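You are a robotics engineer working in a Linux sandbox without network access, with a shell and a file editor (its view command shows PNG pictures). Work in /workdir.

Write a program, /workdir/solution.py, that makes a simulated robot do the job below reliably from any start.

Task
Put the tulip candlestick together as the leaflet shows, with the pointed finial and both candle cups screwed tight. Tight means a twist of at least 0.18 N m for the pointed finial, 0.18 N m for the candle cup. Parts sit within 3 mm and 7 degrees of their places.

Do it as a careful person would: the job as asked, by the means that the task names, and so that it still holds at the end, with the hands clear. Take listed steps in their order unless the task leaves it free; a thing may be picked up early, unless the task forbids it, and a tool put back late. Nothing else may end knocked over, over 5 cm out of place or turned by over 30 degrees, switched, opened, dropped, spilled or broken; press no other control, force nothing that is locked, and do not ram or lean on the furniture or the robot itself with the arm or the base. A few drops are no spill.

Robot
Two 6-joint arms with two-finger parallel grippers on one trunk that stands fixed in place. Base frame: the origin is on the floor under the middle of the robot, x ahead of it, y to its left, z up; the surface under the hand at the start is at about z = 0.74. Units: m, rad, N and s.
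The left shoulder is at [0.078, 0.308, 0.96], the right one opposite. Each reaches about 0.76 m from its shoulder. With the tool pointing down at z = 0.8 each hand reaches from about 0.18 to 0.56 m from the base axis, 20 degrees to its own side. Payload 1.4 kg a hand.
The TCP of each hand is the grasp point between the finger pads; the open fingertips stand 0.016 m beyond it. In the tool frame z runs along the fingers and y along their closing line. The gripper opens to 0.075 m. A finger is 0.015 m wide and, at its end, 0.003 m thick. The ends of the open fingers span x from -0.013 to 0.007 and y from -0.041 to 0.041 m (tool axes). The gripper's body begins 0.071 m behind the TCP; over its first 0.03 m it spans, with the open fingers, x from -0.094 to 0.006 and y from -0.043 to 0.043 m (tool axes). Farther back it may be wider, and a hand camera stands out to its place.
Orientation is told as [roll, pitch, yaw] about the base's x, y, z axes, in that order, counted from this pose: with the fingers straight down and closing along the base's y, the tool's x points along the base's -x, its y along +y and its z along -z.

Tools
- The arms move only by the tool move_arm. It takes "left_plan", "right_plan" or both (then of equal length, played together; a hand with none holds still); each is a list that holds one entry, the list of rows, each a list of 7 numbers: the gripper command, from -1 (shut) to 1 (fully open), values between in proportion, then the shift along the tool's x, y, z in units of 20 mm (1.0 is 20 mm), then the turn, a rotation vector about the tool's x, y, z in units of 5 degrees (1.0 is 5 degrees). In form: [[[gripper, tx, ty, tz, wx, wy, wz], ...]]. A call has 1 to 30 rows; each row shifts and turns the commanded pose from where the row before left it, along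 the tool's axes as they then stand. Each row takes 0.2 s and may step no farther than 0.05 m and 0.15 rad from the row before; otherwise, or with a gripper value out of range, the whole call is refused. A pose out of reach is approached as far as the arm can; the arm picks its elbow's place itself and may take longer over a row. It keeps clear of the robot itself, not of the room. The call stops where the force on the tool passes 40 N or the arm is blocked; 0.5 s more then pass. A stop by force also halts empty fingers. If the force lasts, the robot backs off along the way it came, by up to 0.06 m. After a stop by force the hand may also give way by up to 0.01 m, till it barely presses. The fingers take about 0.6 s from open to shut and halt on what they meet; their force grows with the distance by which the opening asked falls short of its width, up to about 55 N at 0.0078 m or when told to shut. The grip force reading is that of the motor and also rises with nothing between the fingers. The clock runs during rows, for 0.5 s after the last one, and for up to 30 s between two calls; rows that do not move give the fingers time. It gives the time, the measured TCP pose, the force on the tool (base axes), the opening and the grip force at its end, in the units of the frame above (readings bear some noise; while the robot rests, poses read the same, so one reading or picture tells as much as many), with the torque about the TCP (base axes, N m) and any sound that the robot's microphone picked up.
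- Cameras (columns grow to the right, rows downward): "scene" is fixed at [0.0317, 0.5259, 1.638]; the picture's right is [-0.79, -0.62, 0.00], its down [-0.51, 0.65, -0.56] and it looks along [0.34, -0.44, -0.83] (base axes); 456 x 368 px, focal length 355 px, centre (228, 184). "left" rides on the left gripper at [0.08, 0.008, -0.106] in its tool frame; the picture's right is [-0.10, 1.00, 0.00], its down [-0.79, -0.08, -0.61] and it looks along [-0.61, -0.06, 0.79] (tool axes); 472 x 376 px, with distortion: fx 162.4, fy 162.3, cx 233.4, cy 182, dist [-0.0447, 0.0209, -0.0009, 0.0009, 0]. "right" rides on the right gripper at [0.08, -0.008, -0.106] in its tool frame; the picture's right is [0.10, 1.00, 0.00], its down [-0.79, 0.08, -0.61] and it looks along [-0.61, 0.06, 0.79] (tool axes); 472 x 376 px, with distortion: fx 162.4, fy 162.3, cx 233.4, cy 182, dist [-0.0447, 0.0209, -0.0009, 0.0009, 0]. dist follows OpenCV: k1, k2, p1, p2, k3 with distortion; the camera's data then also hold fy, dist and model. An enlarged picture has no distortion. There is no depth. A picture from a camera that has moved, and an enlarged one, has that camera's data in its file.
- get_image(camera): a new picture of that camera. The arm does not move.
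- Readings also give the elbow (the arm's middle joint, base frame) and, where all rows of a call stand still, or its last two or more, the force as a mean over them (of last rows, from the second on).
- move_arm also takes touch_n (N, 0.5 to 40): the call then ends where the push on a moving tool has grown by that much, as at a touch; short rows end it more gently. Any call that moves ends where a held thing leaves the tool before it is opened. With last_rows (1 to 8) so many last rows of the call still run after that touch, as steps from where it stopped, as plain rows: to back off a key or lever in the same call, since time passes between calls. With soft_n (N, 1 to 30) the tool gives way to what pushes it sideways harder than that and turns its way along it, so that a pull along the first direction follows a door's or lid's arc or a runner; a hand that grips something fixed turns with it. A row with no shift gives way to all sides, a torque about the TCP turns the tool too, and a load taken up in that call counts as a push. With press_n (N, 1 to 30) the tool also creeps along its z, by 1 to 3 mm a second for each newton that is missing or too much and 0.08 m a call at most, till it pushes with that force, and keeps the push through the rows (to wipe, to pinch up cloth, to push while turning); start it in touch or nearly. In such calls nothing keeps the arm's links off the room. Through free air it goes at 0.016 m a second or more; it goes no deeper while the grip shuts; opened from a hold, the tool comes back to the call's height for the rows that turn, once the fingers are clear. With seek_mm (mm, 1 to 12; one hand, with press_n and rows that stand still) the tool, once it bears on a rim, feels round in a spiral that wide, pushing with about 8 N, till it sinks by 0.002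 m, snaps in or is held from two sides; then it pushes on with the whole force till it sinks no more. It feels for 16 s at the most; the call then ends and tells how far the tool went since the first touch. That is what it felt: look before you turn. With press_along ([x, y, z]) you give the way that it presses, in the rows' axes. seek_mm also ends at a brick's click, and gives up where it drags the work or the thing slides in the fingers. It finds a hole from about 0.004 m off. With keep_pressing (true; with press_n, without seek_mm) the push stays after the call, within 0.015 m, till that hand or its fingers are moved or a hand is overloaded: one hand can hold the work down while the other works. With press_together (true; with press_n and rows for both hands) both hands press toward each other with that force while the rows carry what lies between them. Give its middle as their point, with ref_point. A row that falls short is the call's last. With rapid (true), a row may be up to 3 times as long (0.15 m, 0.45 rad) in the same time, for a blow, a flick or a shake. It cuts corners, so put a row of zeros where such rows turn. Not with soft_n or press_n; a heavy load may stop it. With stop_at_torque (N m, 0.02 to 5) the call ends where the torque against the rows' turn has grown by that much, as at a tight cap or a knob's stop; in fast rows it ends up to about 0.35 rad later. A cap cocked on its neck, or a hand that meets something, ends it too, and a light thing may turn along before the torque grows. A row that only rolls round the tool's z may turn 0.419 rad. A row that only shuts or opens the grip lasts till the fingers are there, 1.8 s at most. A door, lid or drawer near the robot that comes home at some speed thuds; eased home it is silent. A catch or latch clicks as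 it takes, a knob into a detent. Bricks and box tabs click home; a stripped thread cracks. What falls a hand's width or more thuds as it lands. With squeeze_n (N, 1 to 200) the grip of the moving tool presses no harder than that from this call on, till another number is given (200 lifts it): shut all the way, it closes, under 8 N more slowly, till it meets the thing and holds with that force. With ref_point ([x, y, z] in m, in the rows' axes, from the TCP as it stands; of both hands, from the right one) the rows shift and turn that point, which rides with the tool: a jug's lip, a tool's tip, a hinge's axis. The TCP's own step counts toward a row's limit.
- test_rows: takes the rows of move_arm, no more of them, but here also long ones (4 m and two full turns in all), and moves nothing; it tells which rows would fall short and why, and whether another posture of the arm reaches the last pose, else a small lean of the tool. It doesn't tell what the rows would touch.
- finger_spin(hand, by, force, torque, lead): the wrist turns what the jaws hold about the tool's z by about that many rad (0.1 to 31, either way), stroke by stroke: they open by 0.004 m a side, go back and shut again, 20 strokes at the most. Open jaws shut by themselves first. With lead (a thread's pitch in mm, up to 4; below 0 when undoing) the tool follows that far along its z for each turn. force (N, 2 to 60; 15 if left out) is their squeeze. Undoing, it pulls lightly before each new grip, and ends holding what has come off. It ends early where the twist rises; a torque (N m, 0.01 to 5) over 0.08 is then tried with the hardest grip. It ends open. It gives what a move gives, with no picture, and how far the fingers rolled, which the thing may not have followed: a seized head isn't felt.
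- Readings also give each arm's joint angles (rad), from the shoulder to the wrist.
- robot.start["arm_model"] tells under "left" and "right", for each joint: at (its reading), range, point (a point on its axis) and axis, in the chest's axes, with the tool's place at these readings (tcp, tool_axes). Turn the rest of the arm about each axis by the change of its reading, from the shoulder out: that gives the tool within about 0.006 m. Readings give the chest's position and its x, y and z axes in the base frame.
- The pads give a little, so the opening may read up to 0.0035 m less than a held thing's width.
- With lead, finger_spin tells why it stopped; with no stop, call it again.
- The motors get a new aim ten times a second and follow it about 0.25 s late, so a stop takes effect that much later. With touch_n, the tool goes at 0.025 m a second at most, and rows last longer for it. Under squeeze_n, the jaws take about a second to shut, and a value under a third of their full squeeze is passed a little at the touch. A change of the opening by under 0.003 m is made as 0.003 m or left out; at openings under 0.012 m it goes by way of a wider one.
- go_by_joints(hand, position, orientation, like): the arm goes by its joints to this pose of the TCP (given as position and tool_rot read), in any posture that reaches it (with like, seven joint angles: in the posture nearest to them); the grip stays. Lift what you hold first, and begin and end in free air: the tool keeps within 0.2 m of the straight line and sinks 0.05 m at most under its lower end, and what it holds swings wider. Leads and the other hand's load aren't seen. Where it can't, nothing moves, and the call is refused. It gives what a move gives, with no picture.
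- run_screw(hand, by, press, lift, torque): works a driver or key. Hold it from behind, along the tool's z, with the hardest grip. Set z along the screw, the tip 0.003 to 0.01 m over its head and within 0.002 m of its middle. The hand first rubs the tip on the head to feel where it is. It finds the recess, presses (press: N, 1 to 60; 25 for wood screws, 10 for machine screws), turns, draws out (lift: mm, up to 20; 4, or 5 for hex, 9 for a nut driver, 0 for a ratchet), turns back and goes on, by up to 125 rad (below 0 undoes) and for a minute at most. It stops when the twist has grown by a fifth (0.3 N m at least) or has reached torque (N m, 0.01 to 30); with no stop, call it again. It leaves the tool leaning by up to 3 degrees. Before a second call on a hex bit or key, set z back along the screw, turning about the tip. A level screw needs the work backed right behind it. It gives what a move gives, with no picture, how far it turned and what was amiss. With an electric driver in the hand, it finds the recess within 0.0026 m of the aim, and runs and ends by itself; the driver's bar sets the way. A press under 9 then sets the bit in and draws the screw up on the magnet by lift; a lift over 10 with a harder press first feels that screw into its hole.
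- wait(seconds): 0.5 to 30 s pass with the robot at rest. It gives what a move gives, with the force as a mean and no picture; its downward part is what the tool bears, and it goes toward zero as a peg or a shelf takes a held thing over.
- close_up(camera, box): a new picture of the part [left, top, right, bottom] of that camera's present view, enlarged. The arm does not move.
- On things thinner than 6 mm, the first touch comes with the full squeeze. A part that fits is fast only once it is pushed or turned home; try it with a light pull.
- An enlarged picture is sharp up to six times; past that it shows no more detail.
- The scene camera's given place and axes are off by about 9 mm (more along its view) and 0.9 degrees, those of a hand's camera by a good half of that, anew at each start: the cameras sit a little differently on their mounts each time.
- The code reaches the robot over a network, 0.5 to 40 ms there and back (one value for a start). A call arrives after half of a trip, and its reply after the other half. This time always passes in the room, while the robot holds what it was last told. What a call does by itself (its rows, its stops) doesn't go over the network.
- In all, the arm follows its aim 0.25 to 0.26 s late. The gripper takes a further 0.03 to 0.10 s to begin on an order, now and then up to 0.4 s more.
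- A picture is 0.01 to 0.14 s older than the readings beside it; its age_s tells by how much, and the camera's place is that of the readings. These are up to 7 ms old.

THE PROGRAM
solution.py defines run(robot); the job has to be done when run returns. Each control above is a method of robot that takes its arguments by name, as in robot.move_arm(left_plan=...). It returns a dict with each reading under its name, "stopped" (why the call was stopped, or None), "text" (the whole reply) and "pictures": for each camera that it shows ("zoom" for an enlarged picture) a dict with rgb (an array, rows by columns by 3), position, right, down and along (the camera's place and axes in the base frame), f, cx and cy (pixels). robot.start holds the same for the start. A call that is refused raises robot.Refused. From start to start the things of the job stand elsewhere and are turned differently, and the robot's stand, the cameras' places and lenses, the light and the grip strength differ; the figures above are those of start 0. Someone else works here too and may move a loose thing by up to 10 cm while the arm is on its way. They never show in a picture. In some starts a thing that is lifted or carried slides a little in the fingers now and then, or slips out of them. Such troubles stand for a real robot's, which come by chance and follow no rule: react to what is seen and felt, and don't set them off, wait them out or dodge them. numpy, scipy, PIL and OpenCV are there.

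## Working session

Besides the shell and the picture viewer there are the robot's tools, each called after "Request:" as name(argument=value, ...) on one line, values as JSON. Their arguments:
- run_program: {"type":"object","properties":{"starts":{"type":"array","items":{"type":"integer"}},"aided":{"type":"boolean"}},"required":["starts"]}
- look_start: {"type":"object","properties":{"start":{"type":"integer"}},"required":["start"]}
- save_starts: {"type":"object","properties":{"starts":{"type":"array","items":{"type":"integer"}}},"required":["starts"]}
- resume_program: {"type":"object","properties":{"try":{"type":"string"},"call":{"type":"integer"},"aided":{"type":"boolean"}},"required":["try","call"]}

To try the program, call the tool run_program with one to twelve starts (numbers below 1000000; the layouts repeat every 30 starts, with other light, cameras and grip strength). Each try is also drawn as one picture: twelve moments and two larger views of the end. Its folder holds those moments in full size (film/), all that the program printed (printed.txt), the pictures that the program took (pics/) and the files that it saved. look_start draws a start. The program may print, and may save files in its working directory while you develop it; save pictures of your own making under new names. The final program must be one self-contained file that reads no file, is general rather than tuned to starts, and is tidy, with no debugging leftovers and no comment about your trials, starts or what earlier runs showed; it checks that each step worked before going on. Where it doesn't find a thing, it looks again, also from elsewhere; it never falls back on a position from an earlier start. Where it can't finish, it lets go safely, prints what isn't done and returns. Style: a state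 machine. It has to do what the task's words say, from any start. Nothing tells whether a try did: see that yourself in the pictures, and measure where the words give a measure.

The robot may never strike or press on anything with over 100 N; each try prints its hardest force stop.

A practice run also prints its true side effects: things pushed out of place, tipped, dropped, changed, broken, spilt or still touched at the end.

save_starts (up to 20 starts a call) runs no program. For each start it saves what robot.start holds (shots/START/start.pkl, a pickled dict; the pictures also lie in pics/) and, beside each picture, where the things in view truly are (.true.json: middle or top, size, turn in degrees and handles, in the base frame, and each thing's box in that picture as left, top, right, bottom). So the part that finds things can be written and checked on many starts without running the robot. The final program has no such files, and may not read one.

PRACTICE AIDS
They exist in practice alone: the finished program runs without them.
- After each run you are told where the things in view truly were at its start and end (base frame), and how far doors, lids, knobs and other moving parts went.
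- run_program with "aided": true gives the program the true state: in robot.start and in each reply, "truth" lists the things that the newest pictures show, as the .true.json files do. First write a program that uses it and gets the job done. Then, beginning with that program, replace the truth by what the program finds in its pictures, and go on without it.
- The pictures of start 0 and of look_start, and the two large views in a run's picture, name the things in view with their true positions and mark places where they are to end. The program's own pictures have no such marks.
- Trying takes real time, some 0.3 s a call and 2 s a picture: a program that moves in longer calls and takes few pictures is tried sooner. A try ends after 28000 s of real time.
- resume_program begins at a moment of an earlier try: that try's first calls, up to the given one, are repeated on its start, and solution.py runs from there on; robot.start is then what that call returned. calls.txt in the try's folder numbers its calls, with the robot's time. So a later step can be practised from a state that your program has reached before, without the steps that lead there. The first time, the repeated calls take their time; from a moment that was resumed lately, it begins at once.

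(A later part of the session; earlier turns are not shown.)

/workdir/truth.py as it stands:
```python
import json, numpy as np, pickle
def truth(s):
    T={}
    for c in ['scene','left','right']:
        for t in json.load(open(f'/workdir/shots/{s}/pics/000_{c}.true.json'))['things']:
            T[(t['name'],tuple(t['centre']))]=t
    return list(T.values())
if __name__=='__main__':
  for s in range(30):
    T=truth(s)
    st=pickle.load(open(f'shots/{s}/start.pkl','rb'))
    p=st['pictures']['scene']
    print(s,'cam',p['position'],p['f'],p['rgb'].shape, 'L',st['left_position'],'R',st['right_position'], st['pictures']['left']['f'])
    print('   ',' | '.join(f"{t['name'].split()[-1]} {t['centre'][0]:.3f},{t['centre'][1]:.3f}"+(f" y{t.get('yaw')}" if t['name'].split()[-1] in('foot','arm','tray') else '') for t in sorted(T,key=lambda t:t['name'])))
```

View /workdir/tmp/a.png

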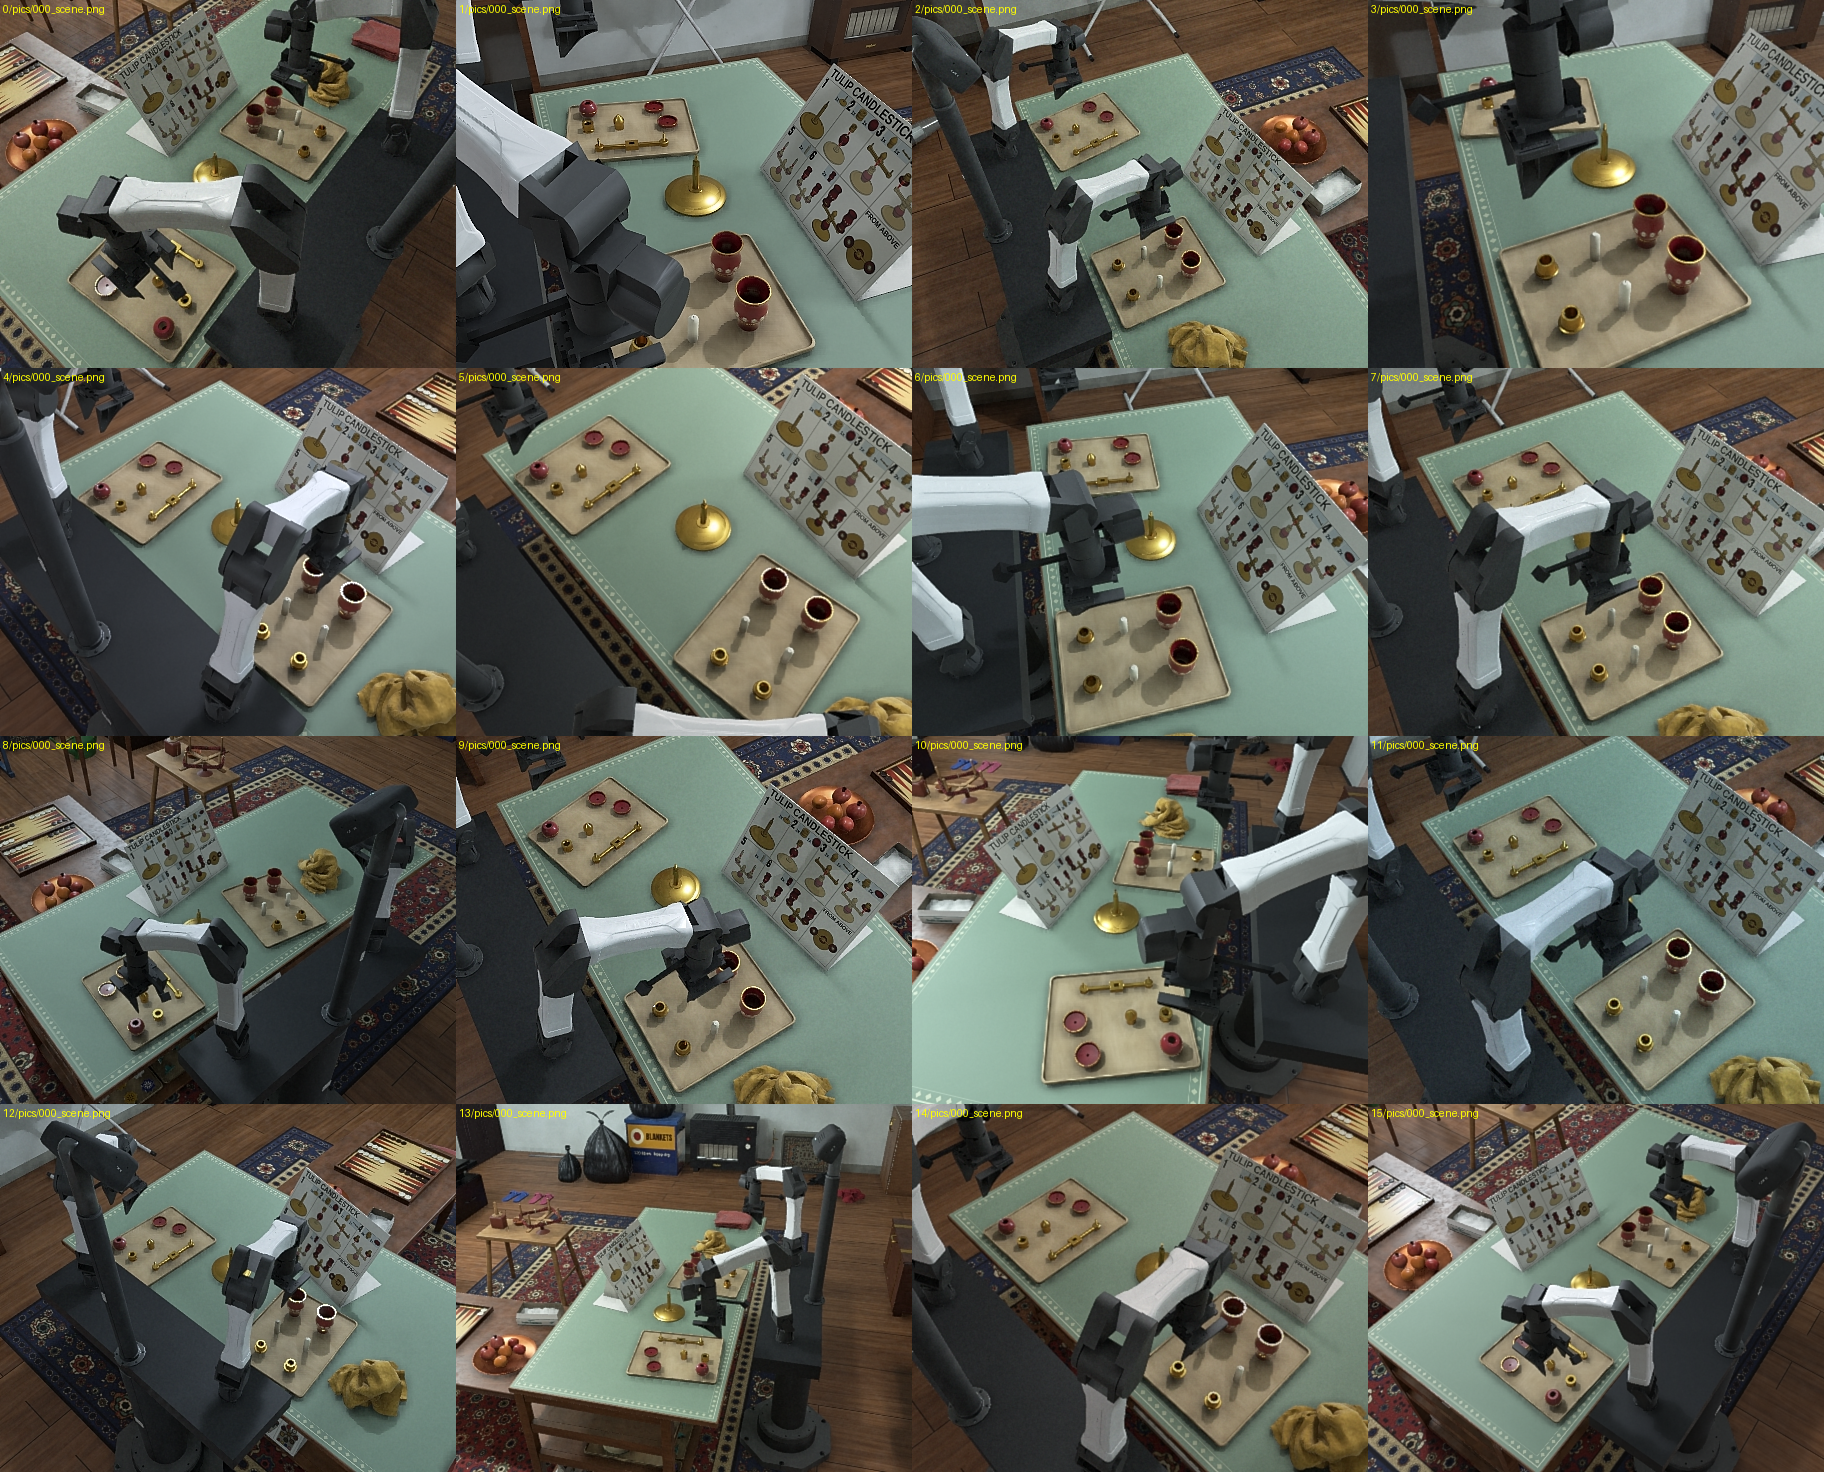

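View /workdir/tmp/b.png

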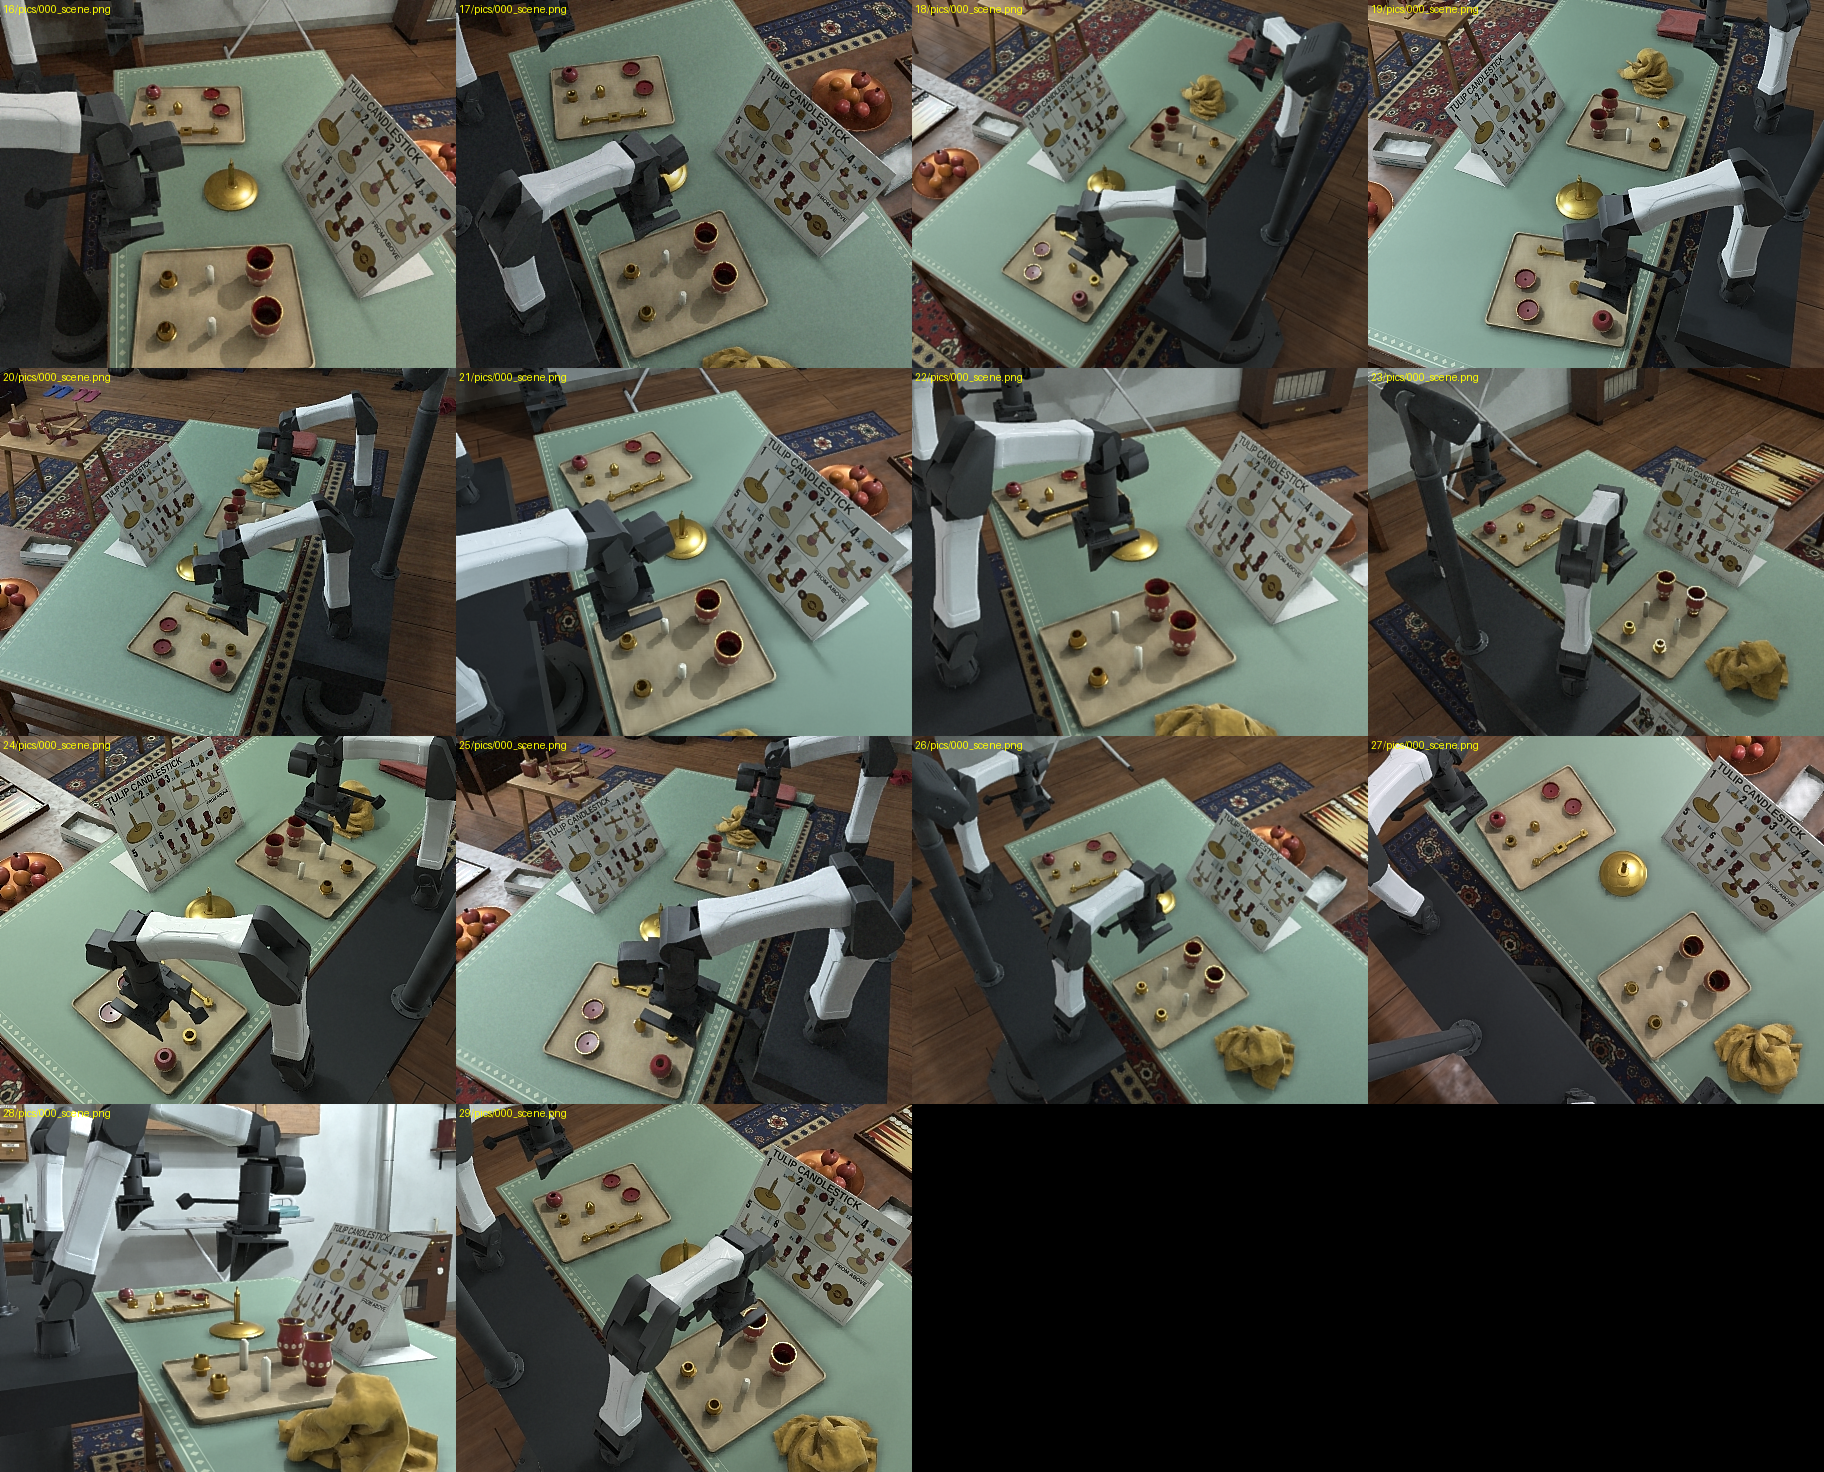

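```bash
cd /workdir; cat > kin.py <<'EOF'
import numpy as np
from scipy.spatial.transform import Rotation as Rot
R0=np.diag([-1.,1.,-1.])
def rv(v): return Rot.from_rotvec(v).as_matrix()
def tool_R(rpy): return Rot.from_euler('xyz',rpy).as_matrix()@R0
class Kin:
    def __init__(s,start,side):
        m=start['arm_model'][side]
        s.idx=[0,1,3,4,5,6]
        s.at=np.array(m['at'])[s.idx]; s.rng=np.array(m['range'])[s.idx]
        C=np.array(start['chest axes']).T; c=np.array(start['chest position'])
        s.pt=np.array(m['point'])[s.idx]@C.T+c; s.ax=np.array(m['axis'])[s.idx]@C.T
        s.ax/=np.linalg.norm(s.ax,axis=1)[:,None]
        s.p0=C@np.array(m['tcp'])+c
        u,_,v=np.linalg.svd(C@np.array(m['tool_axes']).T); s.R0=u@v
    def fk(s,q,jac=False):
        R=np.eye(3);t=np.zeros(3);A=[];P=[]
        for i in range(6):
            A.append(R@s.ax[i]);P.append(R@s.pt[i]+t)
            Ri=rv(s.ax[i]*(q[i]-s.at[i]))
            t=t+R@(s.pt[i]-Ri@s.pt[i]);R=R@Ri
        p=R@s.p0+t
        if jac:
            A=np.array(A);P=np.array(P)
            return p,R@s.R0,np.vstack([np.cross(A,p-P).T,A.T]),P
        return p,R@s.R0
    def ik(s,p,R,q=None):
        q=s.at.copy() if q is None else q.copy()
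        for _ in range(60):
            pp,RR,J,_=s.fk(q,True)
            e=np.r_[p-pp,Rot.from_matrix(R@RR.T).as_rotvec()]
            if np.abs(e).max()<1e-5: break
            d=np.linalg.solve(J.T@J+1e-4*np.eye(6),J.T@e)
            q=np.clip(q+d*min(1,0.3/np.abs(d).max()),s.rng[:,0],s.rng[:,1])
        return q,np.linalg.norm(e[:3])+0.1*np.linalg.norm(e[3:])
if __name__=='__main__':
    import pickle
    np.set_printoptions(precision=3,suppress=True,linewidth=160)
    st=pickle.load(open('shots/0/start.pkl','rb'))
    for side,sg in(('left',1),('right',-1)):
        K=Kin(st,side)
        print(K.fk(K.at),tool_R(st[side+'_tool_rot']))
        print(K.fk(np.zeros(6),True))
    K=Kin(st,'left')
    for z in (0.76,0.86,0.9,0.95,1.0):
        for pitch in (0,-15,-30,-45):
          out=[]
          for yaw in (0,60,90):
            rr=[r for r in np.arange(0.1,0.75,0.01) if K.ik(np.array([0.06+r,0.3,z]),tool_R([0,np.radians(pitch),np.radians(yaw)]))[1]<1e-3]
            out.append((round(rr[0],2),round(rr[-1],2)) if rr else None)
          print(z,pitch,[tuple(map(float,o)) if o else o for o in out])
EOF
python3 kin.py
```

```text
(array([0.287, 0.425, 0.961]), array([[-1.   , -0.004, -0.006],
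       [-0.004,  1.   ,  0.012],
       [ 0.006,  0.012, -1.   ]])) [[-1.    -0.004 -0.007]
 [-0.004  1.     0.012]
 [ 0.007  0.012 -1.   ]]
(array([0.064, 0.134, 1.543]), array([[ 1., -0., -0.],
       [-0.,  0., -1.],
       [ 0.,  1.,  0.]]), array([[-0.166,  0.583,  0.319,  0.074, -0.   ,  0.   ],
       [-0.004, -0.   , -0.   , -0.   ,  0.   , -0.   ],
       [-0.   ,  0.016,  0.016, -0.044,  0.166, -0.044],
       [ 0.   ,  0.   ,  0.   ,  0.   , -1.   ,  0.   ],
       [ 0.   ,  1.   ,  1.   ,  1.   ,  0.   ,  1.   ],
       [-1.   ,  0.   , -0.   ,  0.   , -0.   , -0.   ]]), array([[ 0.06 ,  0.3  ,  0.919],
       [ 0.08 ,  0.3  ,  0.96 ],
       [ 0.08 ,  0.3  ,  1.224],
       [ 0.02 ,  0.3  ,  1.469],
       [-0.019,  0.3  ,  1.543],
       [ 0.02 ,  0.265,  1.543]]))
(array([ 0.325, -0.225,  0.964]), array([[-1.   , -0.   ,  0.013],
       [-0.   ,  1.   ,  0.012],
       [-0.013,  0.012, -1.   ]])) [[-1.    -0.     0.012]
 [ 0.     1.     0.012]
 [-0.012  0.012 -1.   ]]
(array([ 0.064, -0.134,  1.543]), array([[ 1.,  0.,  0.],
       [-0.,  0.,  1.],
       [ 0., -1.,  0.]]), array([[-0.166,  0.583,  0.319,  0.074, -0.   , -0.   ],
       [ 0.004, -0.   , -0.   , -0.   ,  0.   ,  0.   ],
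       [ 0.   ,  0.016,  0.016, -0.044,  0.166, -0.044],
       [ 0.   ,  0.   ,  0.   ,  0.   ,  1.   ,  0.   ],
       [ 0.   ,  1.   ,  1.   ,  1.   , -0.   ,  1.   ],
       [ 1.   ,  0.   , -0.   ,  0.   ,  0.   ,  0.   ]]), array([[ 0.06 , -0.3  ,  0.919],
       [ 0.08 , -0.3  ,  0.96 ],
       [ 0.08 , -0.3  ,  1.224],
       [ 0.02 , -0.3  ,  1.469],
       [-0.02 , -0.3  ,  1.543],
       [ 0.02 , -0.265,  1.543]]))
0.76 0 [(0.1, 0.49), (0.1, 0.51), (0.1, 0.53)]
0.76 -15 [(0.12, 0.55), (0.11, 0.54), (0.1, 0.53)]
0.76 -30 [(0.19, 0.61), (0.12, 0.57), (0.1, 0.53)]
0.76 -45 [(0.25, 0.67), (0.11, 0.6), (0.23, 0.51)]
0.86 0 [(0.1, 0.47), (0.1, 0.49), (0.1, 0.51)]
0.86 -15 [(0.1, 0.53), (0.1, 0.52), (0.1, 0.51)]
0.86 -30 [(0.1, 0.6), (0.1, 0.55), (0.1, 0.5)]
0.86 -45 [(0.13, 0.66), (0.11, 0.58), (0.23, 0.49)]
0.9 0 [(0.1, 0.45), (0.1, 0.47), (0.1, 0.49)]
0.9 -15 [(0.1, 0.52), (0.1, 0.51), (0.1, 0.49)]
0.9 -30 [(0.1, 0.59), (0.1, 0.54), (0.1, 0.48)]
0.9 -45 [(0.11, 0.65), (0.11, 0.57), (0.23, 0.46)]
0.95 0 [(0.1, 0.41), (0.1, 0.43), (0.1, 0.45)]
0.95 -15 [(0.1, 0.5), (0.1, 0.48), (0.1, 0.45)]
0.95 -30 [(0.1, 0.57), (0.1, 0.52), (0.12, 0.44)]
0.95 -45 [(0.1, 0.63), (0.13, 0.55), (0.23, 0.4)]
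1.0 0 [(0.1, 0.35), (0.11, 0.37), (0.13, 0.39)]
1.0 -15 [(0.1, 0.46), (0.1, 0.43), (0.15, 0.38)]
1.0 -30 [(0.1, 0.54), (0.12, 0.48), (0.21, 0.35)]
1.0 -45 [(0.1, 0.61), (0.16, 0.53), None]
```

```bash
cd /workdir; cat > solution.py <<'EOF'
import numpy as np, pickle, time, os, sys
def run(robot):
    print(os.getcwd(), os.path.exists('/workdir/kin.py'), os.cpu_count())
    def mv(rows, **k):
        t=time.time()
        r=robot.move_arm(left_plan=[rows], **k)
        print(round(time.time()-t,2), r['t'], r['left_position'], r['left_tool_rot'], r['left_wrist_force'], r['left_moment'], r['left_joint angles'], r['stopped'], list(r.get('pictures',{}).keys()), type(r.get('pictures')))
        return r
    print(robot.start['left_position'])
    r=mv([[1,0,0,0,0,0,0]])
    print(r['text']); print(r.keys())
    mv([[1,0,0,0,0,0,0]])
    print('fwd 100')
    mv([[1,-1,0,0,0,0,0]]*5)
    mv([[1,0,0,0,0,0,0]])
    print('small x steps 1mm')
    for i in range(6): mv([[1,0.05,0,0,0,0,0]])
    print('small y steps 1mm')
    for i in range(6): mv([[1,0,0.05,0,0,0,0]])
    print('small z steps 1mm')
    for i in range(6): mv([[1,0,0,-0.05,0,0,0]])
    t=time.time(); r=robot.wait(seconds=1); print(time.time()-t, r['text'])
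    t=time.time(); r=robot.get_image(camera='left'); print(time.time()-t, r['text'], r.keys())
    t=time.time(); r=robot.close_up(camera='left',box=[200,100,280,165]); print(time.time()-t, r['text'], r.keys())
    t=time.time(); r=robot.test_rows(left_plan=[[[1,-20,0,0,0,0,0]]]); print(time.time()-t, r['text'], r.keys())
EOF
```

```text
(no output)
```

Request:
run_program(starts=[0])

```text
start 0: the program ran to its end; ended at 18 s after 26 calls; force stops 0; side effects: none; picture: runs/005_start0/film.png
truly, at the start (base frame, m): candlestick foot middle [0.457, 0.036, 0.8], turned -79.0 degrees; red glass ball middle [0.263, 0.465, 0.767], turned -86.0 degrees; brass collar middle [0.269, 0.386, 0.758], turned -86.0 degrees; candlestick arm middle [0.39, 0.297, 0.764], turned 4.0 degrees; drip dish middle [0.453, 0.479, 0.754], turned -86.0 degrees; short candle middle [0.373, -0.2, 0.778], turned -89.0 degrees; tulip shade middle [0.478, -0.198, 0.792], turned -89.0 degrees; drip dish middle [0.489, 0.397, 0.754], turned -86.0 degrees; short candle middle [0.375, -0.311, 0.778], turned -89.0 degrees; tulip shade middle [0.48, -0.31, 0.792], turned -89.0 degrees; pointed finial middle [0.354, 0.392, 0.768], turned -86.0 degrees; candle cup middle [0.283, -0.201, 0.766], turned -89.0 degrees; candle cup middle [0.285, -0.313, 0.766], turned -89.0 degrees; right candlestick tray middle [0.394, -0.255, 0.747], turned -89.0 degrees; left candlestick tray middle [0.384, 0.385, 0.747], turned -86.0 degrees; yellow t-shirt middle [0.401, -0.559, 0.773], its own corners (two of the hem, then the upper outer ends) [[0.337, -0.554, 0.741], [0.375, -0.564, 0.741], [0.426, -0.652, 0.741], [0.351, -0.48, 0.741]], the middle of its top edge [0.498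, -0.575, 0.741], 22% lying open
truly, at the end (base frame, m): candlestick foot middle [0.457, 0.036, 0.8], turned -79.0 degrees; red glass ball middle [0.263, 0.465, 0.767], turned -86.0 degrees; brass collar middle [0.269, 0.386, 0.758], turned -86.0 degrees; candlestick arm middle [0.39, 0.297, 0.764], turned 4.0 degrees; drip dish middle [0.453, 0.479, 0.754], turned -86.0 degrees; short candle middle [0.373, -0.2, 0.778], turned -89.0 degrees; tulip shade middle [0.478, -0.198, 0.792], turned -89.0 degrees; drip dish middle [0.489, 0.397, 0.754], turned -86.0 degrees; short candle middle [0.375, -0.311, 0.778], turned -89.0 degrees; tulip shade middle [0.48, -0.31, 0.792], turned -89.0 degrees; pointed finial middle [0.354, 0.392, 0.768], turned -86.0 degrees; candle cup middle [0.283, -0.201, 0.766], turned -89.0 degrees; candle cup middle [0.285, -0.313, 0.766], turned -89.0 degrees; left candlestick tray middle [0.384, 0.385, 0.747], turned -86.0 degrees; right candlestick tray middle [0.394, -0.255, 0.747], turned -89.0 degrees; yellow t-shirt middle [0.401, -0.559, 0.773], its own corners (two of the hem, then the upper outer ends) [[0.337, -0.554, 0.741], [0.375, -0.564, 0.741], [0.426, -0.652, 0.741], [0.351, -0.48, 0.741]], the middle of its top edge [0.498, -0.575, 0.741], 22% lying open
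5] None [] <class 'dict'>
0.64 12.3 [0.3806, 0.4298, 0.9581] [0.009, 0.012, 0.007] [-0.2, 0.0, -0.3] [0.0, -0.04, 0.04] [-0.337, 0.459, 0.0, 1.346, 1.346, 1.583, -0.33] None [] <class 'dict'>
small z steps 1mm
0.72 13.0 [0.3805, 0.4297, 0.9582] [0.009, 0.012, 0.007] [0.3, -0.2, -0.9] [0.04, 0.02, 0.0] [-0.337, 0.459, 0.0, 1.346, 1.346, 1.583, -0.33] None [] <class 'dict'>
0.64 13.7 [0.3801, 0.4297, 0.9584] [0.009, 0.014, 0.007] [-2.5, -0.3, -2.3] [0.01, -0.07, 0.02] [-0.337, 0.459, 0.0, 1.346, 1.347, 1.583, -0.33] None [] <class 'dict'>
0.66 14.4 [0.3805, 0.4292, 0.96] [0.009, 0.012, 0.007] [-0.7, -0.6, -1.5] [0.03, -0.02, 0.0] [-0.337, 0.459, 0.0, 1.34, 1.353, 1.583, -0.33] None [] <class 'dict'>
0.83 15.1 [0.3816, 0.4299, 0.9624] [0.011, 0.009, 0.007] [-2.0, -0.4, -1.1] [-0.03, -0.02, 0.04] [-0.337, 0.459, 0.0, 1.33, 1.358, 1.583, -0.33] None [] <class 'dict'>
0.63 15.8 [0.3817, 0.4299, 0.9624] [0.011, 0.009, 0.007] [-1.5, -0.3, -0.7] [-0.02, -0.03, 0.04] [-0.337, 0.459, 0.0, 1.33, 1.356, 1.583, -0.33] None [] <class 'dict'>
1.61 16.6 [0.3808, 0.4298, 0.9624] [0.009, 0.01, 0.007] [0.2, 0.0, -1.1] [0.02, 0.03, 0.03] [-0.337, 0.459, 0.0, 1.33, 1.36, 1.583, -0.33] None [] <class 'dict'>
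2.7570815086364746 t: 18.1
left_position: [0.3809, 0.4299, 0.9625]
left_tool_rot: [0.011, 0.01, 0.007]
left_wrist_force: [-1.3, -0.9, 0.4]
left_mean force: [-0.43, -0.35, -0.64]
left_moment: [0.01, -0.04, -0.01]
left_finger_gap: 0.0749
left_grasp_force: 0.1
left_joint angles: [-0.337, 0.459, 0.0, 1.33, 1.36, 1.583, -0.33]
left_elbow: [0.1891, 0.3451, 1.1971]
right_position: [0.325, -0.2255, 0.9636]
right_tool_rot: [0.012, -0.012, 0.0]
right_wrist_force: [1.0, 0.1, -0.1]
right_mean force: [0.01, 0.09, -0.03]
right_moment: [0.01, 0.03, -0.01]
right_finger_gap: 0.0749
right_grasp_force: 0.0
right_joint angles: [0.232, 0.162, 0.0, 1.712, 1.251, 1.562, 0.232]
right_elbow: [0.121, -0.286, 1.2212]
chest position: [0.0, 0.0001, 0.9599]
chest axes: [[1.0, 0.0, 0.0], [0.0, 1.0, 0.0], [0.0, 0.0, 1.0]]
0.47896909713745117 taken dict_keys(['stopped', 'text', 'taken', 'pictures'])
0.38771605491638184 5.71 times; it has an f, cx and cy of its own dict_keys(['stopped', 'text', '5.71 times; it has an f, cx and cy of its own', 'pictures'])
0.09977316856384277 left hand would fall short: row 1 (row 1: joint 4 at its end (1 is at the shoulder); short by 0.34 m and 0.0 rad; no clear posture reaches the last pose from here) dict_keys(['stopped', 'text', 'left hand would fall short', 'pictures'])
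```

```bash
cd /workdir; cat runs/005_start0/printed.txt | cut -c1-220; ls runs/005_start0/pics | head
```

```text
/workdir/runs/005_start0 True 2
[0.2869, 0.4249, 0.9612]
1.0 0.8 [0.2868, 0.425, 0.9612] [0.012, 0.007, 0.004] [0.2, -0.5, -0.5] [-0.02, 0.01, -0.01] [-0.426, 0.103, 0.0, 1.792, 1.246, 1.585, -0.421] None [] <class 'dict'>
t: 0.8
left_position: [0.2868, 0.425, 0.9612]
left_tool_rot: [0.012, 0.007, 0.004]
left_wrist_force: [0.2, -0.5, -0.5]
left_mean force: [0.04, 0.05, 0.02]
left_moment: [-0.02, 0.01, -0.01]
left_finger_gap: 0.0749
left_grasp_force: 0.1
left_joint angles: [-0.426, 0.103, 0.0, 1.792, 1.246, 1.585, -0.421]
left_elbow: [0.1028, 0.319, 1.223]
right_position: [0.3251, -0.2255, 0.9636]
right_tool_rot: [0.012, -0.012, 0.0]
right_wrist_force: [0.9, 0.4, 0.0]
right_mean force: [0.03, -0.35, -0.01]
right_moment: [-0.02, 0.02, 0.02]
right_finger_gap: 0.0749
right_grasp_force: 0.0
right_joint angles: [0.232, 0.162, 0.0, 1.712, 1.251, 1.562, 0.232]
right_elbow: [0.121, -0.286, 1.2212]
left joints allow a turn about the tool's z of: [1.571, -2.618]
chest position: [0.0, 0.0001, 0.9599]
chest axes: [[1.0, 0.0, 0.0], [0.0, 1.0, 0.0], [0.0, 0.0, 1.0]]
dict_keys(['stopped', 'text', 't', 'left_position', 'left_tool_rot', 'left_wrist_force', 'left_mean force', 'left_moment', 'left_finger_gap', 'left_grasp_force', 'left_joint angles', 'left_elbow', 'right_position', 'righ
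0.59 1.5 [0.2868, 0.425, 0.9612] [0.012, 0.007, 0.004] [-1.0, -0.7, -0.2] [-0.01, 0.01, 0.0] [-0.426, 0.103, 0.0, 1.792, 1.246, 1.585, -0.421] None [] <class 'dict'>
fwd 100
1.32 3.0 [0.3853, 0.4258, 0.9615] [0.014, -0.002, 0.002] [-4.3, -2.0, -1.5] [0.0, 0.0, -0.01] [-0.323, 0.457, 0.0, 1.333, 1.346, 1.583, -0.323] None [] <class 'dict'>
0.61 3.7 [0.3864, 0.4262, 0.9617] [0.014, -0.004, 0.002] [-1.9, -0.5, 0.4] [0.02, -0.02, -0.01] [-0.323, 0.461, 0.0, 1.328, 1.346, 1.583, -0.323] None [] <class 'dict'>
small x steps 1mm
0.71 4.4 [0.3864, 0.4264, 0.9618] [0.014, -0.004, 0.002] [-1.1, 0.4, -1.0] [-0.03, -0.03, 0.0] [-0.325, 0.461, 0.0, 1.328, 1.346, 1.583, -0.323] None [] <class 'dict'>
0.65 5.1 [0.3865, 0.4263, 0.9618] [0.014, -0.004, 0.002] [0.4, -0.1, 0.0] [-0.01, -0.02, -0.04] [-0.323, 0.459, 0.0, 1.328, 1.346, 1.583, -0.323] None [] <class 'dict'>
1.22 5.8 [0.3863, 0.4267, 0.9618] [0.014, -0.004, 0.002] [0.7, -0.4, -0.3] [0.01, 0.0, 0.0] [-0.325, 0.459, 0.0, 1.328, 1.346, 1.583, -0.323] None [] <class 'dict'>
0.68 6.5 [0.3861, 0.4267, 0.9616] [0.014, -0.004, 0.002] [1.4, 0.8, 0.6] [0.0, -0.03, 0.01] [-0.325, 0.459, 0.0, 1.33, 1.344, 1.583, -0.323] None [] <class 'dict'>
0.61 7.3 [0.384, 0.4265, 0.9595] [0.012, 0.005, 0.003] [1.4, 0.4, 0.7] [-0.02, 0.02, -0.05] [-0.326, 0.459, 0.0, 1.339, 1.344, 1.583, -0.323] None [] <class 'dict'>
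0.6 8.0 [0.3821, 0.4264, 0.9583] [0.009, 0.011, 0.003] [3.2, 0.9, 1.1] [0.02, 0.03, -0.01] [-0.328, 0.459, 0.0, 1.347, 1.344, 1.583, -0.323] None [] <class 'dict'>
small y steps 1mm
0.6 8.7 [0.3821, 0.426, 0.9583] [0.009, 0.013, 0.003] [1.1, 1.0, 0.6] [-0.03, 0.01, 0.02] [-0.326, 0.459, 0.0, 1.347, 1.344, 1.583, -0.323] None [] <class 'dict'>
0.59 9.4 [0.3819, 0.4265, 0.9582] [0.009, 0.013, 0.005] [1.6, 0.0, -0.1] [0.02, -0.03, 0.03] [-0.328, 0.459, 0.0, 1.347, 1.344, 1.583, -0.323] None [] <class 'dict'>
0.61 10.1 [0.3817, 0.4268, 0.9583] [0.009, 0.013, 0.005] [2.1, -0.1, 0.6] [-0.03, -0.02, 0.0] [-0.328, 0.459, 0.0, 1.347, 1.344, 1.583, -0.323] None [] <class 'dict'>
1.56 10.8 [0.3815, 0.4272, 0.9582] [0.009, 0.012, 0.007] [0.8, 1.1, 0.1] [0.0, 0.02, 0.05] [-0.33, 0.459, 0.0, 1.347, 1.344, 1.583, -0.325] None [] <class 'dict'>
1.41 11.6 [0.3814, 0.4277, 0.9582] [0.009, 0.012, 0.007] [1.2, 0.3, 0.6] [-0.03, 0.02, 0.0] [-0.332, 0.459, 0.0, 1.347, 1.344, 1.583, -0.325] None [] <class 'dict'>
0.64 12.3 [0.3806, 0.4298, 0.9581] [0.009, 0.012, 0.007] [-0.2, 0.0, -0.3] [0.0, -0.04, 0.04] [-0.337, 0.459, 0.0, 1.346, 1.346, 1.583, -0.33] None [] <class 'dict'>
small z steps 1mm
0.72 13.0 [0.3805, 0.4297, 0.9582] [0.009, 0.012, 0.007] [0.3, -0.2, -0.9] [0.04, 0.02, 0.0] [-0.337, 0.459, 0.0, 1.346, 1.346, 1.583, -0.33] None [] <class 'dict'>
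0.64 13.7 [0.3801, 0.4297, 0.9584] [0.009, 0.014, 0.007] [-2.5, -0.3, -2.3] [0.01, -0.07, 0.02] [-0.337, 0.459, 0.0, 1.346, 1.347, 1.583, -0.33] None [] <class 'dict'>
0.66 14.4 [0.3805, 0.4292, 0.96] [0.009, 0.012, 0.007] [-0.7, -0.6, -1.5] [0.03, -0.02, 0.0] [-0.337, 0.459, 0.0, 1.34, 1.353, 1.583, -0.33] None [] <class 'dict'>
0.83 15.1 [0.3816, 0.4299, 0.9624] [0.011, 0.009, 0.007] [-2.0, -0.4, -1.1] [-0.03, -0.02, 0.04] [-0.337, 0.459, 0.0, 1.33, 1.358, 1.583, -0.33] None [] <class 'dict'>
0.63 15.8 [0.3817, 0.4299, 0.9624] [0.011, 0.009, 0.007] [-1.5, -0.3, -0.7] [-0.02, -0.03, 0.04] [-0.337, 0.459, 0.0, 1.33, 1.356, 1.583, -0.33] None [] <class 'dict'>
1.61 16.6 [0.3808, 0.4298, 0.9624] [0.009, 0.01, 0.007] [0.2, 0.0, -1.1] [0.02, 0.03, 0.03] [-0.337, 0.459, 0.0, 1.33, 1.36, 1.583, -0.33] None [] <class 'dict'>
2.7570815086364746 t: 18.1
left_position: [0.3809, 0.4299, 0.9625]
left_tool_rot: [0.011, 0.01, 0.007]
left_wrist_force: [-1.3, -0.9, 0.4]
left_mean force: [-0.43, -0.35, -0.64]
left_moment: [0.01, -0.04, -0.01]
left_finger_gap: 0.0749
left_grasp_force: 0.1
left_joint angles: [-0.337, 0.459, 0.0, 1.33, 1.36, 1.583, -0.33]
left_elbow: [0.1891, 0.3451, 1.1971]
right_position: [0.325, -0.2255, 0.9636]
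right_tool_rot: [0.012, -0.012, 0.0]
right_wrist_force: [1.0, 0.1, -0.1]
right_mean force: [0.01, 0.09, -0.03]
right_moment: [0.01, 0.03, -0.01]
right_finger_gap: 0.0749
right_grasp_force: 0.0
right_joint angles: [0.232, 0.162, 0.0, 1.712, 1.251, 1.562, 0.232]
right_elbow: [0.121, -0.286, 1.2212]
chest position: [0.0, 0.0001, 0.9599]
chest axes: [[1.0, 0.0, 0.0], [0.0, 1.0, 0.0], [0.0, 0.0, 1.0]]
0.47896909713745117 taken dict_keys(['stopped', 'text', 'taken', 'pictures'])
0.38771605491638184 5.71 times; it has an f, cx and cy of its own dict_keys(['stopped', 'text', '5.71 times; it has an f, cx and cy of its own', 'pictures'])
0.09977316856384277 left hand would fall short: row 1 (row 1: joint 4 at its end (1 is at the shoulder); short by 0.34 m and 0.0 rad; no clear posture reaches the last pose from here) dict_keys(['stopped', 'text', 'left 
000_left.json
000_left.png
000_right.json
000_right.png
000_scene.json
000_scene.png
027_left.json
027_left.png
028_zoom.json
028_zoom.png
```

```bash
cd /workdir; cat > lib.py <<'EOF'
import numpy as np, pickle, time, os, sys
from scipy.spatial.transform import Rotation as Rot
from PIL import Image
from kin import *
np.set_printoptions(precision=4,suppress=True,linewidth=170)
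def logR(R): return Rot.from_matrix(R).as_rotvec()
def down(yaw=0,pitch=0):
    "yaw, pitch in degrees; pitch>0: fingers lean forward"
    return tool_R([0,-np.radians(pitch),np.radians(yaw)])
class Bot:
    def __init__(s,robot,start=None):
        s.r=robot; s.last=robot.start; s.n=0
        st=start or robot.start
        if 'arm_model' not in st: st=pickle.load(open('/workdir/shots/0/start.pkl','rb'))
        s.K={h:Kin(st,h) for h in('left','right')}
        s.cmd={}; s.g={}
        for h in s.K: s.sync(h); s.g[h]=1.0
        s.truth={}
        s.note(robot.start)
    def note(s,r):
        if 'left_position' in r: s.last=r
        if 'truth' in r: s.tr=r['truth']
        return r
    def pose(s,h): return np.array(s.last[h+'_position']),tool_R(s.last[h+'_tool_rot'])
    def q(s,h): return np.array(s.last[h+'_joint angles'])[[0,1,3,4,5,6]]
    def sync(s,h): s.cmd[h]=s.pose(h)
    def rows(s,h,poses,g):
        p,R=s.cmd[h];out=[]
        for p2,R2 in poses:
            out.append([g]+list(R.T@(p2-p)/0.02)+list(logR(R.T@R2)/np.radians(5)))
            p,R=p2,R2
        return [[float(x) for x in r] for r in out]
    def play(s,h,poses,g=None,**k):
        if g is not None: s.g[h]=g
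        r=None
        for i in range(0,len(poses),30):
            ch=poses[i:i+30]
            r=s.note(s.r.move_arm(**{h+'_plan':[s.rows(h,ch,s.g[h])]},**k))
            s.cmd[h]=ch[-1]
            if r['stopped']:
                print('STOP',h,r['stopped']); s.sync(h); break
        return r
    def line(s,h,p,R=None,step=0.03,turn=0.12,frm=None):
        p0,Ra=frm or s.cmd[h]
        R=Ra if R is None else R; p=np.array(p,float)
        w=logR(Ra.T@R)
        n=max(1,int(np.ceil(max(np.linalg.norm(p-p0)/step,np.linalg.norm(w)/turn))))
        return [(p0+(p-p0)*k/n,Ra@rv(w*k/n)) for k in range(1,n+1)]
    def go(s,h,p,R=None,g=None,step=0.03,hold=0,**k):
        L=s.line(h,p,R,step); return s.play(h,L+[L[-1]]*hold,g,**k)
    def grip(s,h,g,n=1,**k): return s.play(h,[s.cmd[h]]*n,g,**k)
    def show(s,h,tag=''):
        r=s.last;p,R=s.pose(h)
        print(tag,h,'t',r['t'],'p',p,'err mm',((p-s.cmd[h][0])*1e3).round(1),'deg',np.degrees(logR(R@s.cmd[h][1].T)).round(1),'F',r[h+'_wrist_force'],'M',r[h+'_moment'],'gap',r[h+'_finger_gap'],r[h+'_grasp_force'],r['stopped'] or '')
    def save(s,p,cam,name,r):
        s.n+=1
        d=dict(p);d['cam']=cam;d['read']={k:v for k,v in s.last.items() if k not in('pictures','text','truth')};d['truth']=r.get('truth');d['cmd']=dict(s.cmd)
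        fn=f'v{s.n:03d}_{cam}_{name}'
        pickle.dump(d,open(fn+'.pkl','wb'));Image.fromarray(p['rgb']).save(fn+'.png')
        return d
    def pic(s,cam,name=''):
        r=s.note(s.r.get_image(camera=cam));return s.save(r['pictures'][cam],cam,name,r)
    def zoom(s,cam,u,v,z,name=''):
        W,H=(456,368) if cam=='scene' else (472,376)
        w,hh=W/z/2,H/z/2
        u=np.clip(u,w,W-w);v=np.clip(v,hh,H-hh)
        r=s.note(s.r.close_up(camera=cam,box=[float(u-w),float(v-hh),float(u+w),float(v+hh)]))
        return s.save(r['pictures']['zoom'],cam,name,r)
def proj(p,X):
    X=np.atleast_2d(X)-p['position']
    c=X@np.array([p['right'],p['down'],p['along']]).T
    x=c[:,:2]/c[:,2:]
    if 'dist' in p:
        r2=(x**2).sum(1,keepdims=True);x=x*(1+p['dist'][0]*r2+p['dist'][1]*r2*r2)
    return x*p['f']+[p['cx'],p['cy']]
EOF
cat > solution.py <<'EOF'
import sys; sys.path.insert(0,'/workdir')
from lib import *
from truth import truth
def run(robot):
    b=Bot(robot)
    T=truth(0)
    def pos(n,i=0): return np.array([t for t in T if n in t['name']][i]['centre'])
    def view(h,name,i,yaw,pitch,back,z=4):
        c=pos(name,i)
        R=down(yaw,pitch)
        p=c+R@np.array([0.025,0,-back])
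        b.go(h,p,R,hold=2); b.show(h,name)
        P=b.pic(h,name)
        t=min([t for t in b.tr if name in t['name']],key=lambda t:np.linalg.norm(np.array(t['centre'])-c))
        bx=t.get('box')
        u,v=((bx[0]+bx[2])/2,(bx[1]+bx[3])/2) if bx else proj(P,c)[0]
        print('  box',bx,proj(P,c))
        b.zoom(h,u,v,z,name+'z')
    for pitch,back in((0,0.06),(25,0.07)):
        view('left','ball',0,0,pitch,back)
        view('left','collar',0,0,pitch,back,6)
        view('left','finial',0,0,pitch,back,6)
        view('left','dish',0,0,pitch,back,4)
        view('left','arm',0,0,pitch,back,2)
    b.go('left',[0.35,0.25,0.95],down(-30,30))
    view('left','foot',0,-35,30,0.12,2.5)
    view('left','foot',0,-35,45,0.12,2.5)
    P=b.pic('left'); u,v=proj(P,pos('foot')+[0,0,0.045])[0]; b.zoom('left',u,v,6,'key')
    b.go('left',[0.3,0.3,0.95],down(0,0))
    for pitch,back in((0,0.09),(25,0.09)):
        view('right','cup',0,0,pitch,back,5)
        view('right','candle',0,0,pitch,back+0.02,5)
        view('right','shade',0,0,pitch,back+0.02,3)
        b.go('right',b.cmd['right'][0]+[0,0,0.03])
EOF
```

```text
(no output)
```

Request:
run_program(starts=[0], aided=true)

```text
start 0: the program ran to its end; ended at 47 s after 60 calls; force stops 0; side effects: none; picture: runs/006_start0/film.png
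truly, at the start (base frame, m): candlestick foot middle [0.457, 0.036, 0.8], turned -79.0 degrees; red glass ball middle [0.263, 0.465, 0.767], turned -86.0 degrees; brass collar middle [0.269, 0.386, 0.758], turned -86.0 degrees; candlestick arm middle [0.39, 0.297, 0.764], turned 4.0 degrees; drip dish middle [0.453, 0.479, 0.754], turned -86.0 degrees; short candle middle [0.373, -0.2, 0.778], turned -89.0 degrees; tulip shade middle [0.478, -0.198, 0.792], turned -89.0 degrees; drip dish middle [0.489, 0.397, 0.754], turned -86.0 degrees; short candle middle [0.375, -0.311, 0.778], turned -89.0 degrees; tulip shade middle [0.48, -0.31, 0.792], turned -89.0 degrees; pointed finial middle [0.354, 0.392, 0.768], turned -86.0 degrees; candle cup middle [0.283, -0.201, 0.766], turned -89.0 degrees; candle cup middle [0.285, -0.313, 0.766], turned -89.0 degrees; right candlestick tray middle [0.394, -0.255, 0.747], turned -89.0 degrees; left candlestick tray middle [0.384, 0.385, 0.747], turned -86.0 degrees; yellow t-shirt middle [0.401, -0.559, 0.773], its own corners (two of the hem, then the upper outer ends) [[0.337, -0.554, 0.741], [0.375, -0.564, 0.741], [0.426, -0.652, 0.741], [0.351, -0.48, 0.741]], the middle of its top edge [0.498, -0.575, 0.741], 22% lying open
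truly, at the end (base frame, m): candlestick foot middle [0.457, 0.036, 0.8], turned -79.0 degrees; red glass ball middle [0.263, 0.465, 0.767], turned -86.0 degrees; brass collar middle [0.269, 0.386, 0.758], turned -86.0 degrees; candlestick arm middle [0.39, 0.297, 0.764], turned 4.0 degrees; drip dish middle [0.453, 0.479, 0.754], turned -86.0 degrees; short candle middle [0.373, -0.2, 0.778], turned -89.0 degrees; tulip shade middle [0.478, -0.198, 0.792], turned -89.0 degrees; drip dish middle [0.489, 0.397, 0.754], turned -86.0 degrees; short candle middle [0.375, -0.311, 0.778], turned -89.0 degrees; tulip shade middle [0.48, -0.31, 0.792], turned -89.0 degrees; pointed finial middle [0.354, 0.392, 0.768], turned -86.0 degrees; candle cup middle [0.283, -0.201, 0.766], turned -89.0 degrees; candle cup middle [0.285, -0.313, 0.766], turned -89.0 degrees; right candlestick tray middle [0.394, -0.255, 0.747], turned -89.0 degrees; left candlestick tray middle [0.384, 0.385, 0.747], turned -86.0 degrees; candlestick leaflet middle [0.737, -0.132, 0.873], turned -86.0 degrees
8]]
arm left t 10.1 p [0.3636 0.2981 0.8215] err mm [-1.4  1.1 -2.5] deg [ 0.1  0.8 -0.4] F [2.5, -0.9, -0.7] M [0.0, 0.02, -0.04] gap 0.0749 0.1 
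  box None [[234.7916 168.6812]]
ball left t 12.9 p [0.2115 0.4667 0.8209] err mm [0.7 1.7 1. ] deg [0.4 0.2 0.3] F [0.6, 0.2, 0.2] M [0.0, 0.0, 0.02] gap 0.0749 0.1 
  box None [[233.4797 161.3318]]
collar left t 14.2 p [0.2158 0.3999 0.8129] err mm [-1.  13.9  2. ] deg [-0.4  0.  -0.2] F [-0.2, 1.2, -0.4] M [0.0, -0.04, -0.01] gap 0.0749 0.2 
  box None [[224.5661 162.0309]]
finial left t 15.9 p [0.2972 0.4033 0.821 ] err mm [-4.6 11.3  0.1] deg [-0.4  0.2 -0.2] F [-1.8, -0.2, -0.1] M [0.01, -0.02, 0.01] gap 0.0749 0.1 
  box None [[227.0963 164.7982]]
dish left t 18.1 p [0.3999 0.4926 0.81  ] err mm [-0.9 13.6  3.1] deg [ 0.5 -0.4  0.4] F [-0.6, -0.6, 0.2] M [0.01, -0.03, 0.03] gap 0.0749 0.0 
  box None [[224.1226 160.9445]]
arm left t 20.6 p [0.3371 0.3105 0.8178] err mm [-0.7 13.5  0.9] deg [-0.4  0.4 -0.4] F [1.4, 0.8, -0.8] M [0.01, 0.02, -0.03] gap 0.0749 0.0 
  box None [[225.1731 163.0168]]
foot left t 24.7 p [0.3837 0.0991 0.8927] err mm [-6.4 16.3  1.3] deg [ 0.2  0.5 -0.2] F [0.0, 1.2, -0.3] M [-0.04, 0.05, -0.01] gap 0.0749 0.0 
  box None [[229.7137 150.9253]]
foot left t 26.4 p [0.3722 0.108  0.8668] err mm [-0.8 13.2 -0.4] deg [ 0.4  0.6 -0. ] F [0.5, -1.3, 0.5] M [0.01, 0.0, -0.01] gap 0.0749 0.1 
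  box None [[228.4194 148.6793]]
cup right t 31.1 p [ 0.2595 -0.2003  0.8581] err mm [1.5 0.7 2.1] deg [0.2 0.2 0.1] F [0.9, 0.0, 0.3] M [0.0, 0.02, 0.0] gap 0.0749 0.1 
  box None [[230.959  152.8611]]
candle right t 33.6 p [0.4346 0.0244 0.9073] err mm [  2.6 -11.6  -2.7] deg [ 5.7 -6.6  0.2] F [-6.3, -4.7, -2.5] M [0.22, -0.28, -0.03] gap 0.0749 0.1 
  box None [[233.0606 137.8301]]
shade right t 36.3 p [ 0.4282 -0.2295  0.89  ] err mm [-24.8 -31.5 -12. ] deg [ 0.   0.8 -0.3] F [2.5, 0.7, 0.9] M [0.01, 0.01, -0.02] gap 0.0749 0.1 
  box None [[251.0193 169.2463]]
cup right t 39.8 p [ 0.2252 -0.2308  0.8399] err mm [  2.9 -29.8   2.9] deg [ 0.7  2.6 -0.1] F [3.0, 1.3, 0.4] M [-0.04, 0.09, -0.05] gap 0.0749 0.0 
  box None [[252.7536 155.9628]]
candle right t 42.9 p [0.3902 0.0049 0.887 ] err mm [  2.3 -31.1  -2.1] deg [0.9 2.3 0.2] F [-1.4, -1.3, 0.0] M [0.01, 0.03, 0.05] gap 0.0749 0.0 
  box None [[251.8716 152.4869]]
shade right t 45.7 p [ 0.412  -0.2289  0.8717] err mm [  3.1 -30.9  -9.4] deg [-0.3  3.1 -0.4] F [1.5, 0.3, 0.9] M [0.0, 0.0, 0.02] gap 0.0749 0.0 
  box None [[253.1752 157.3752]]
```

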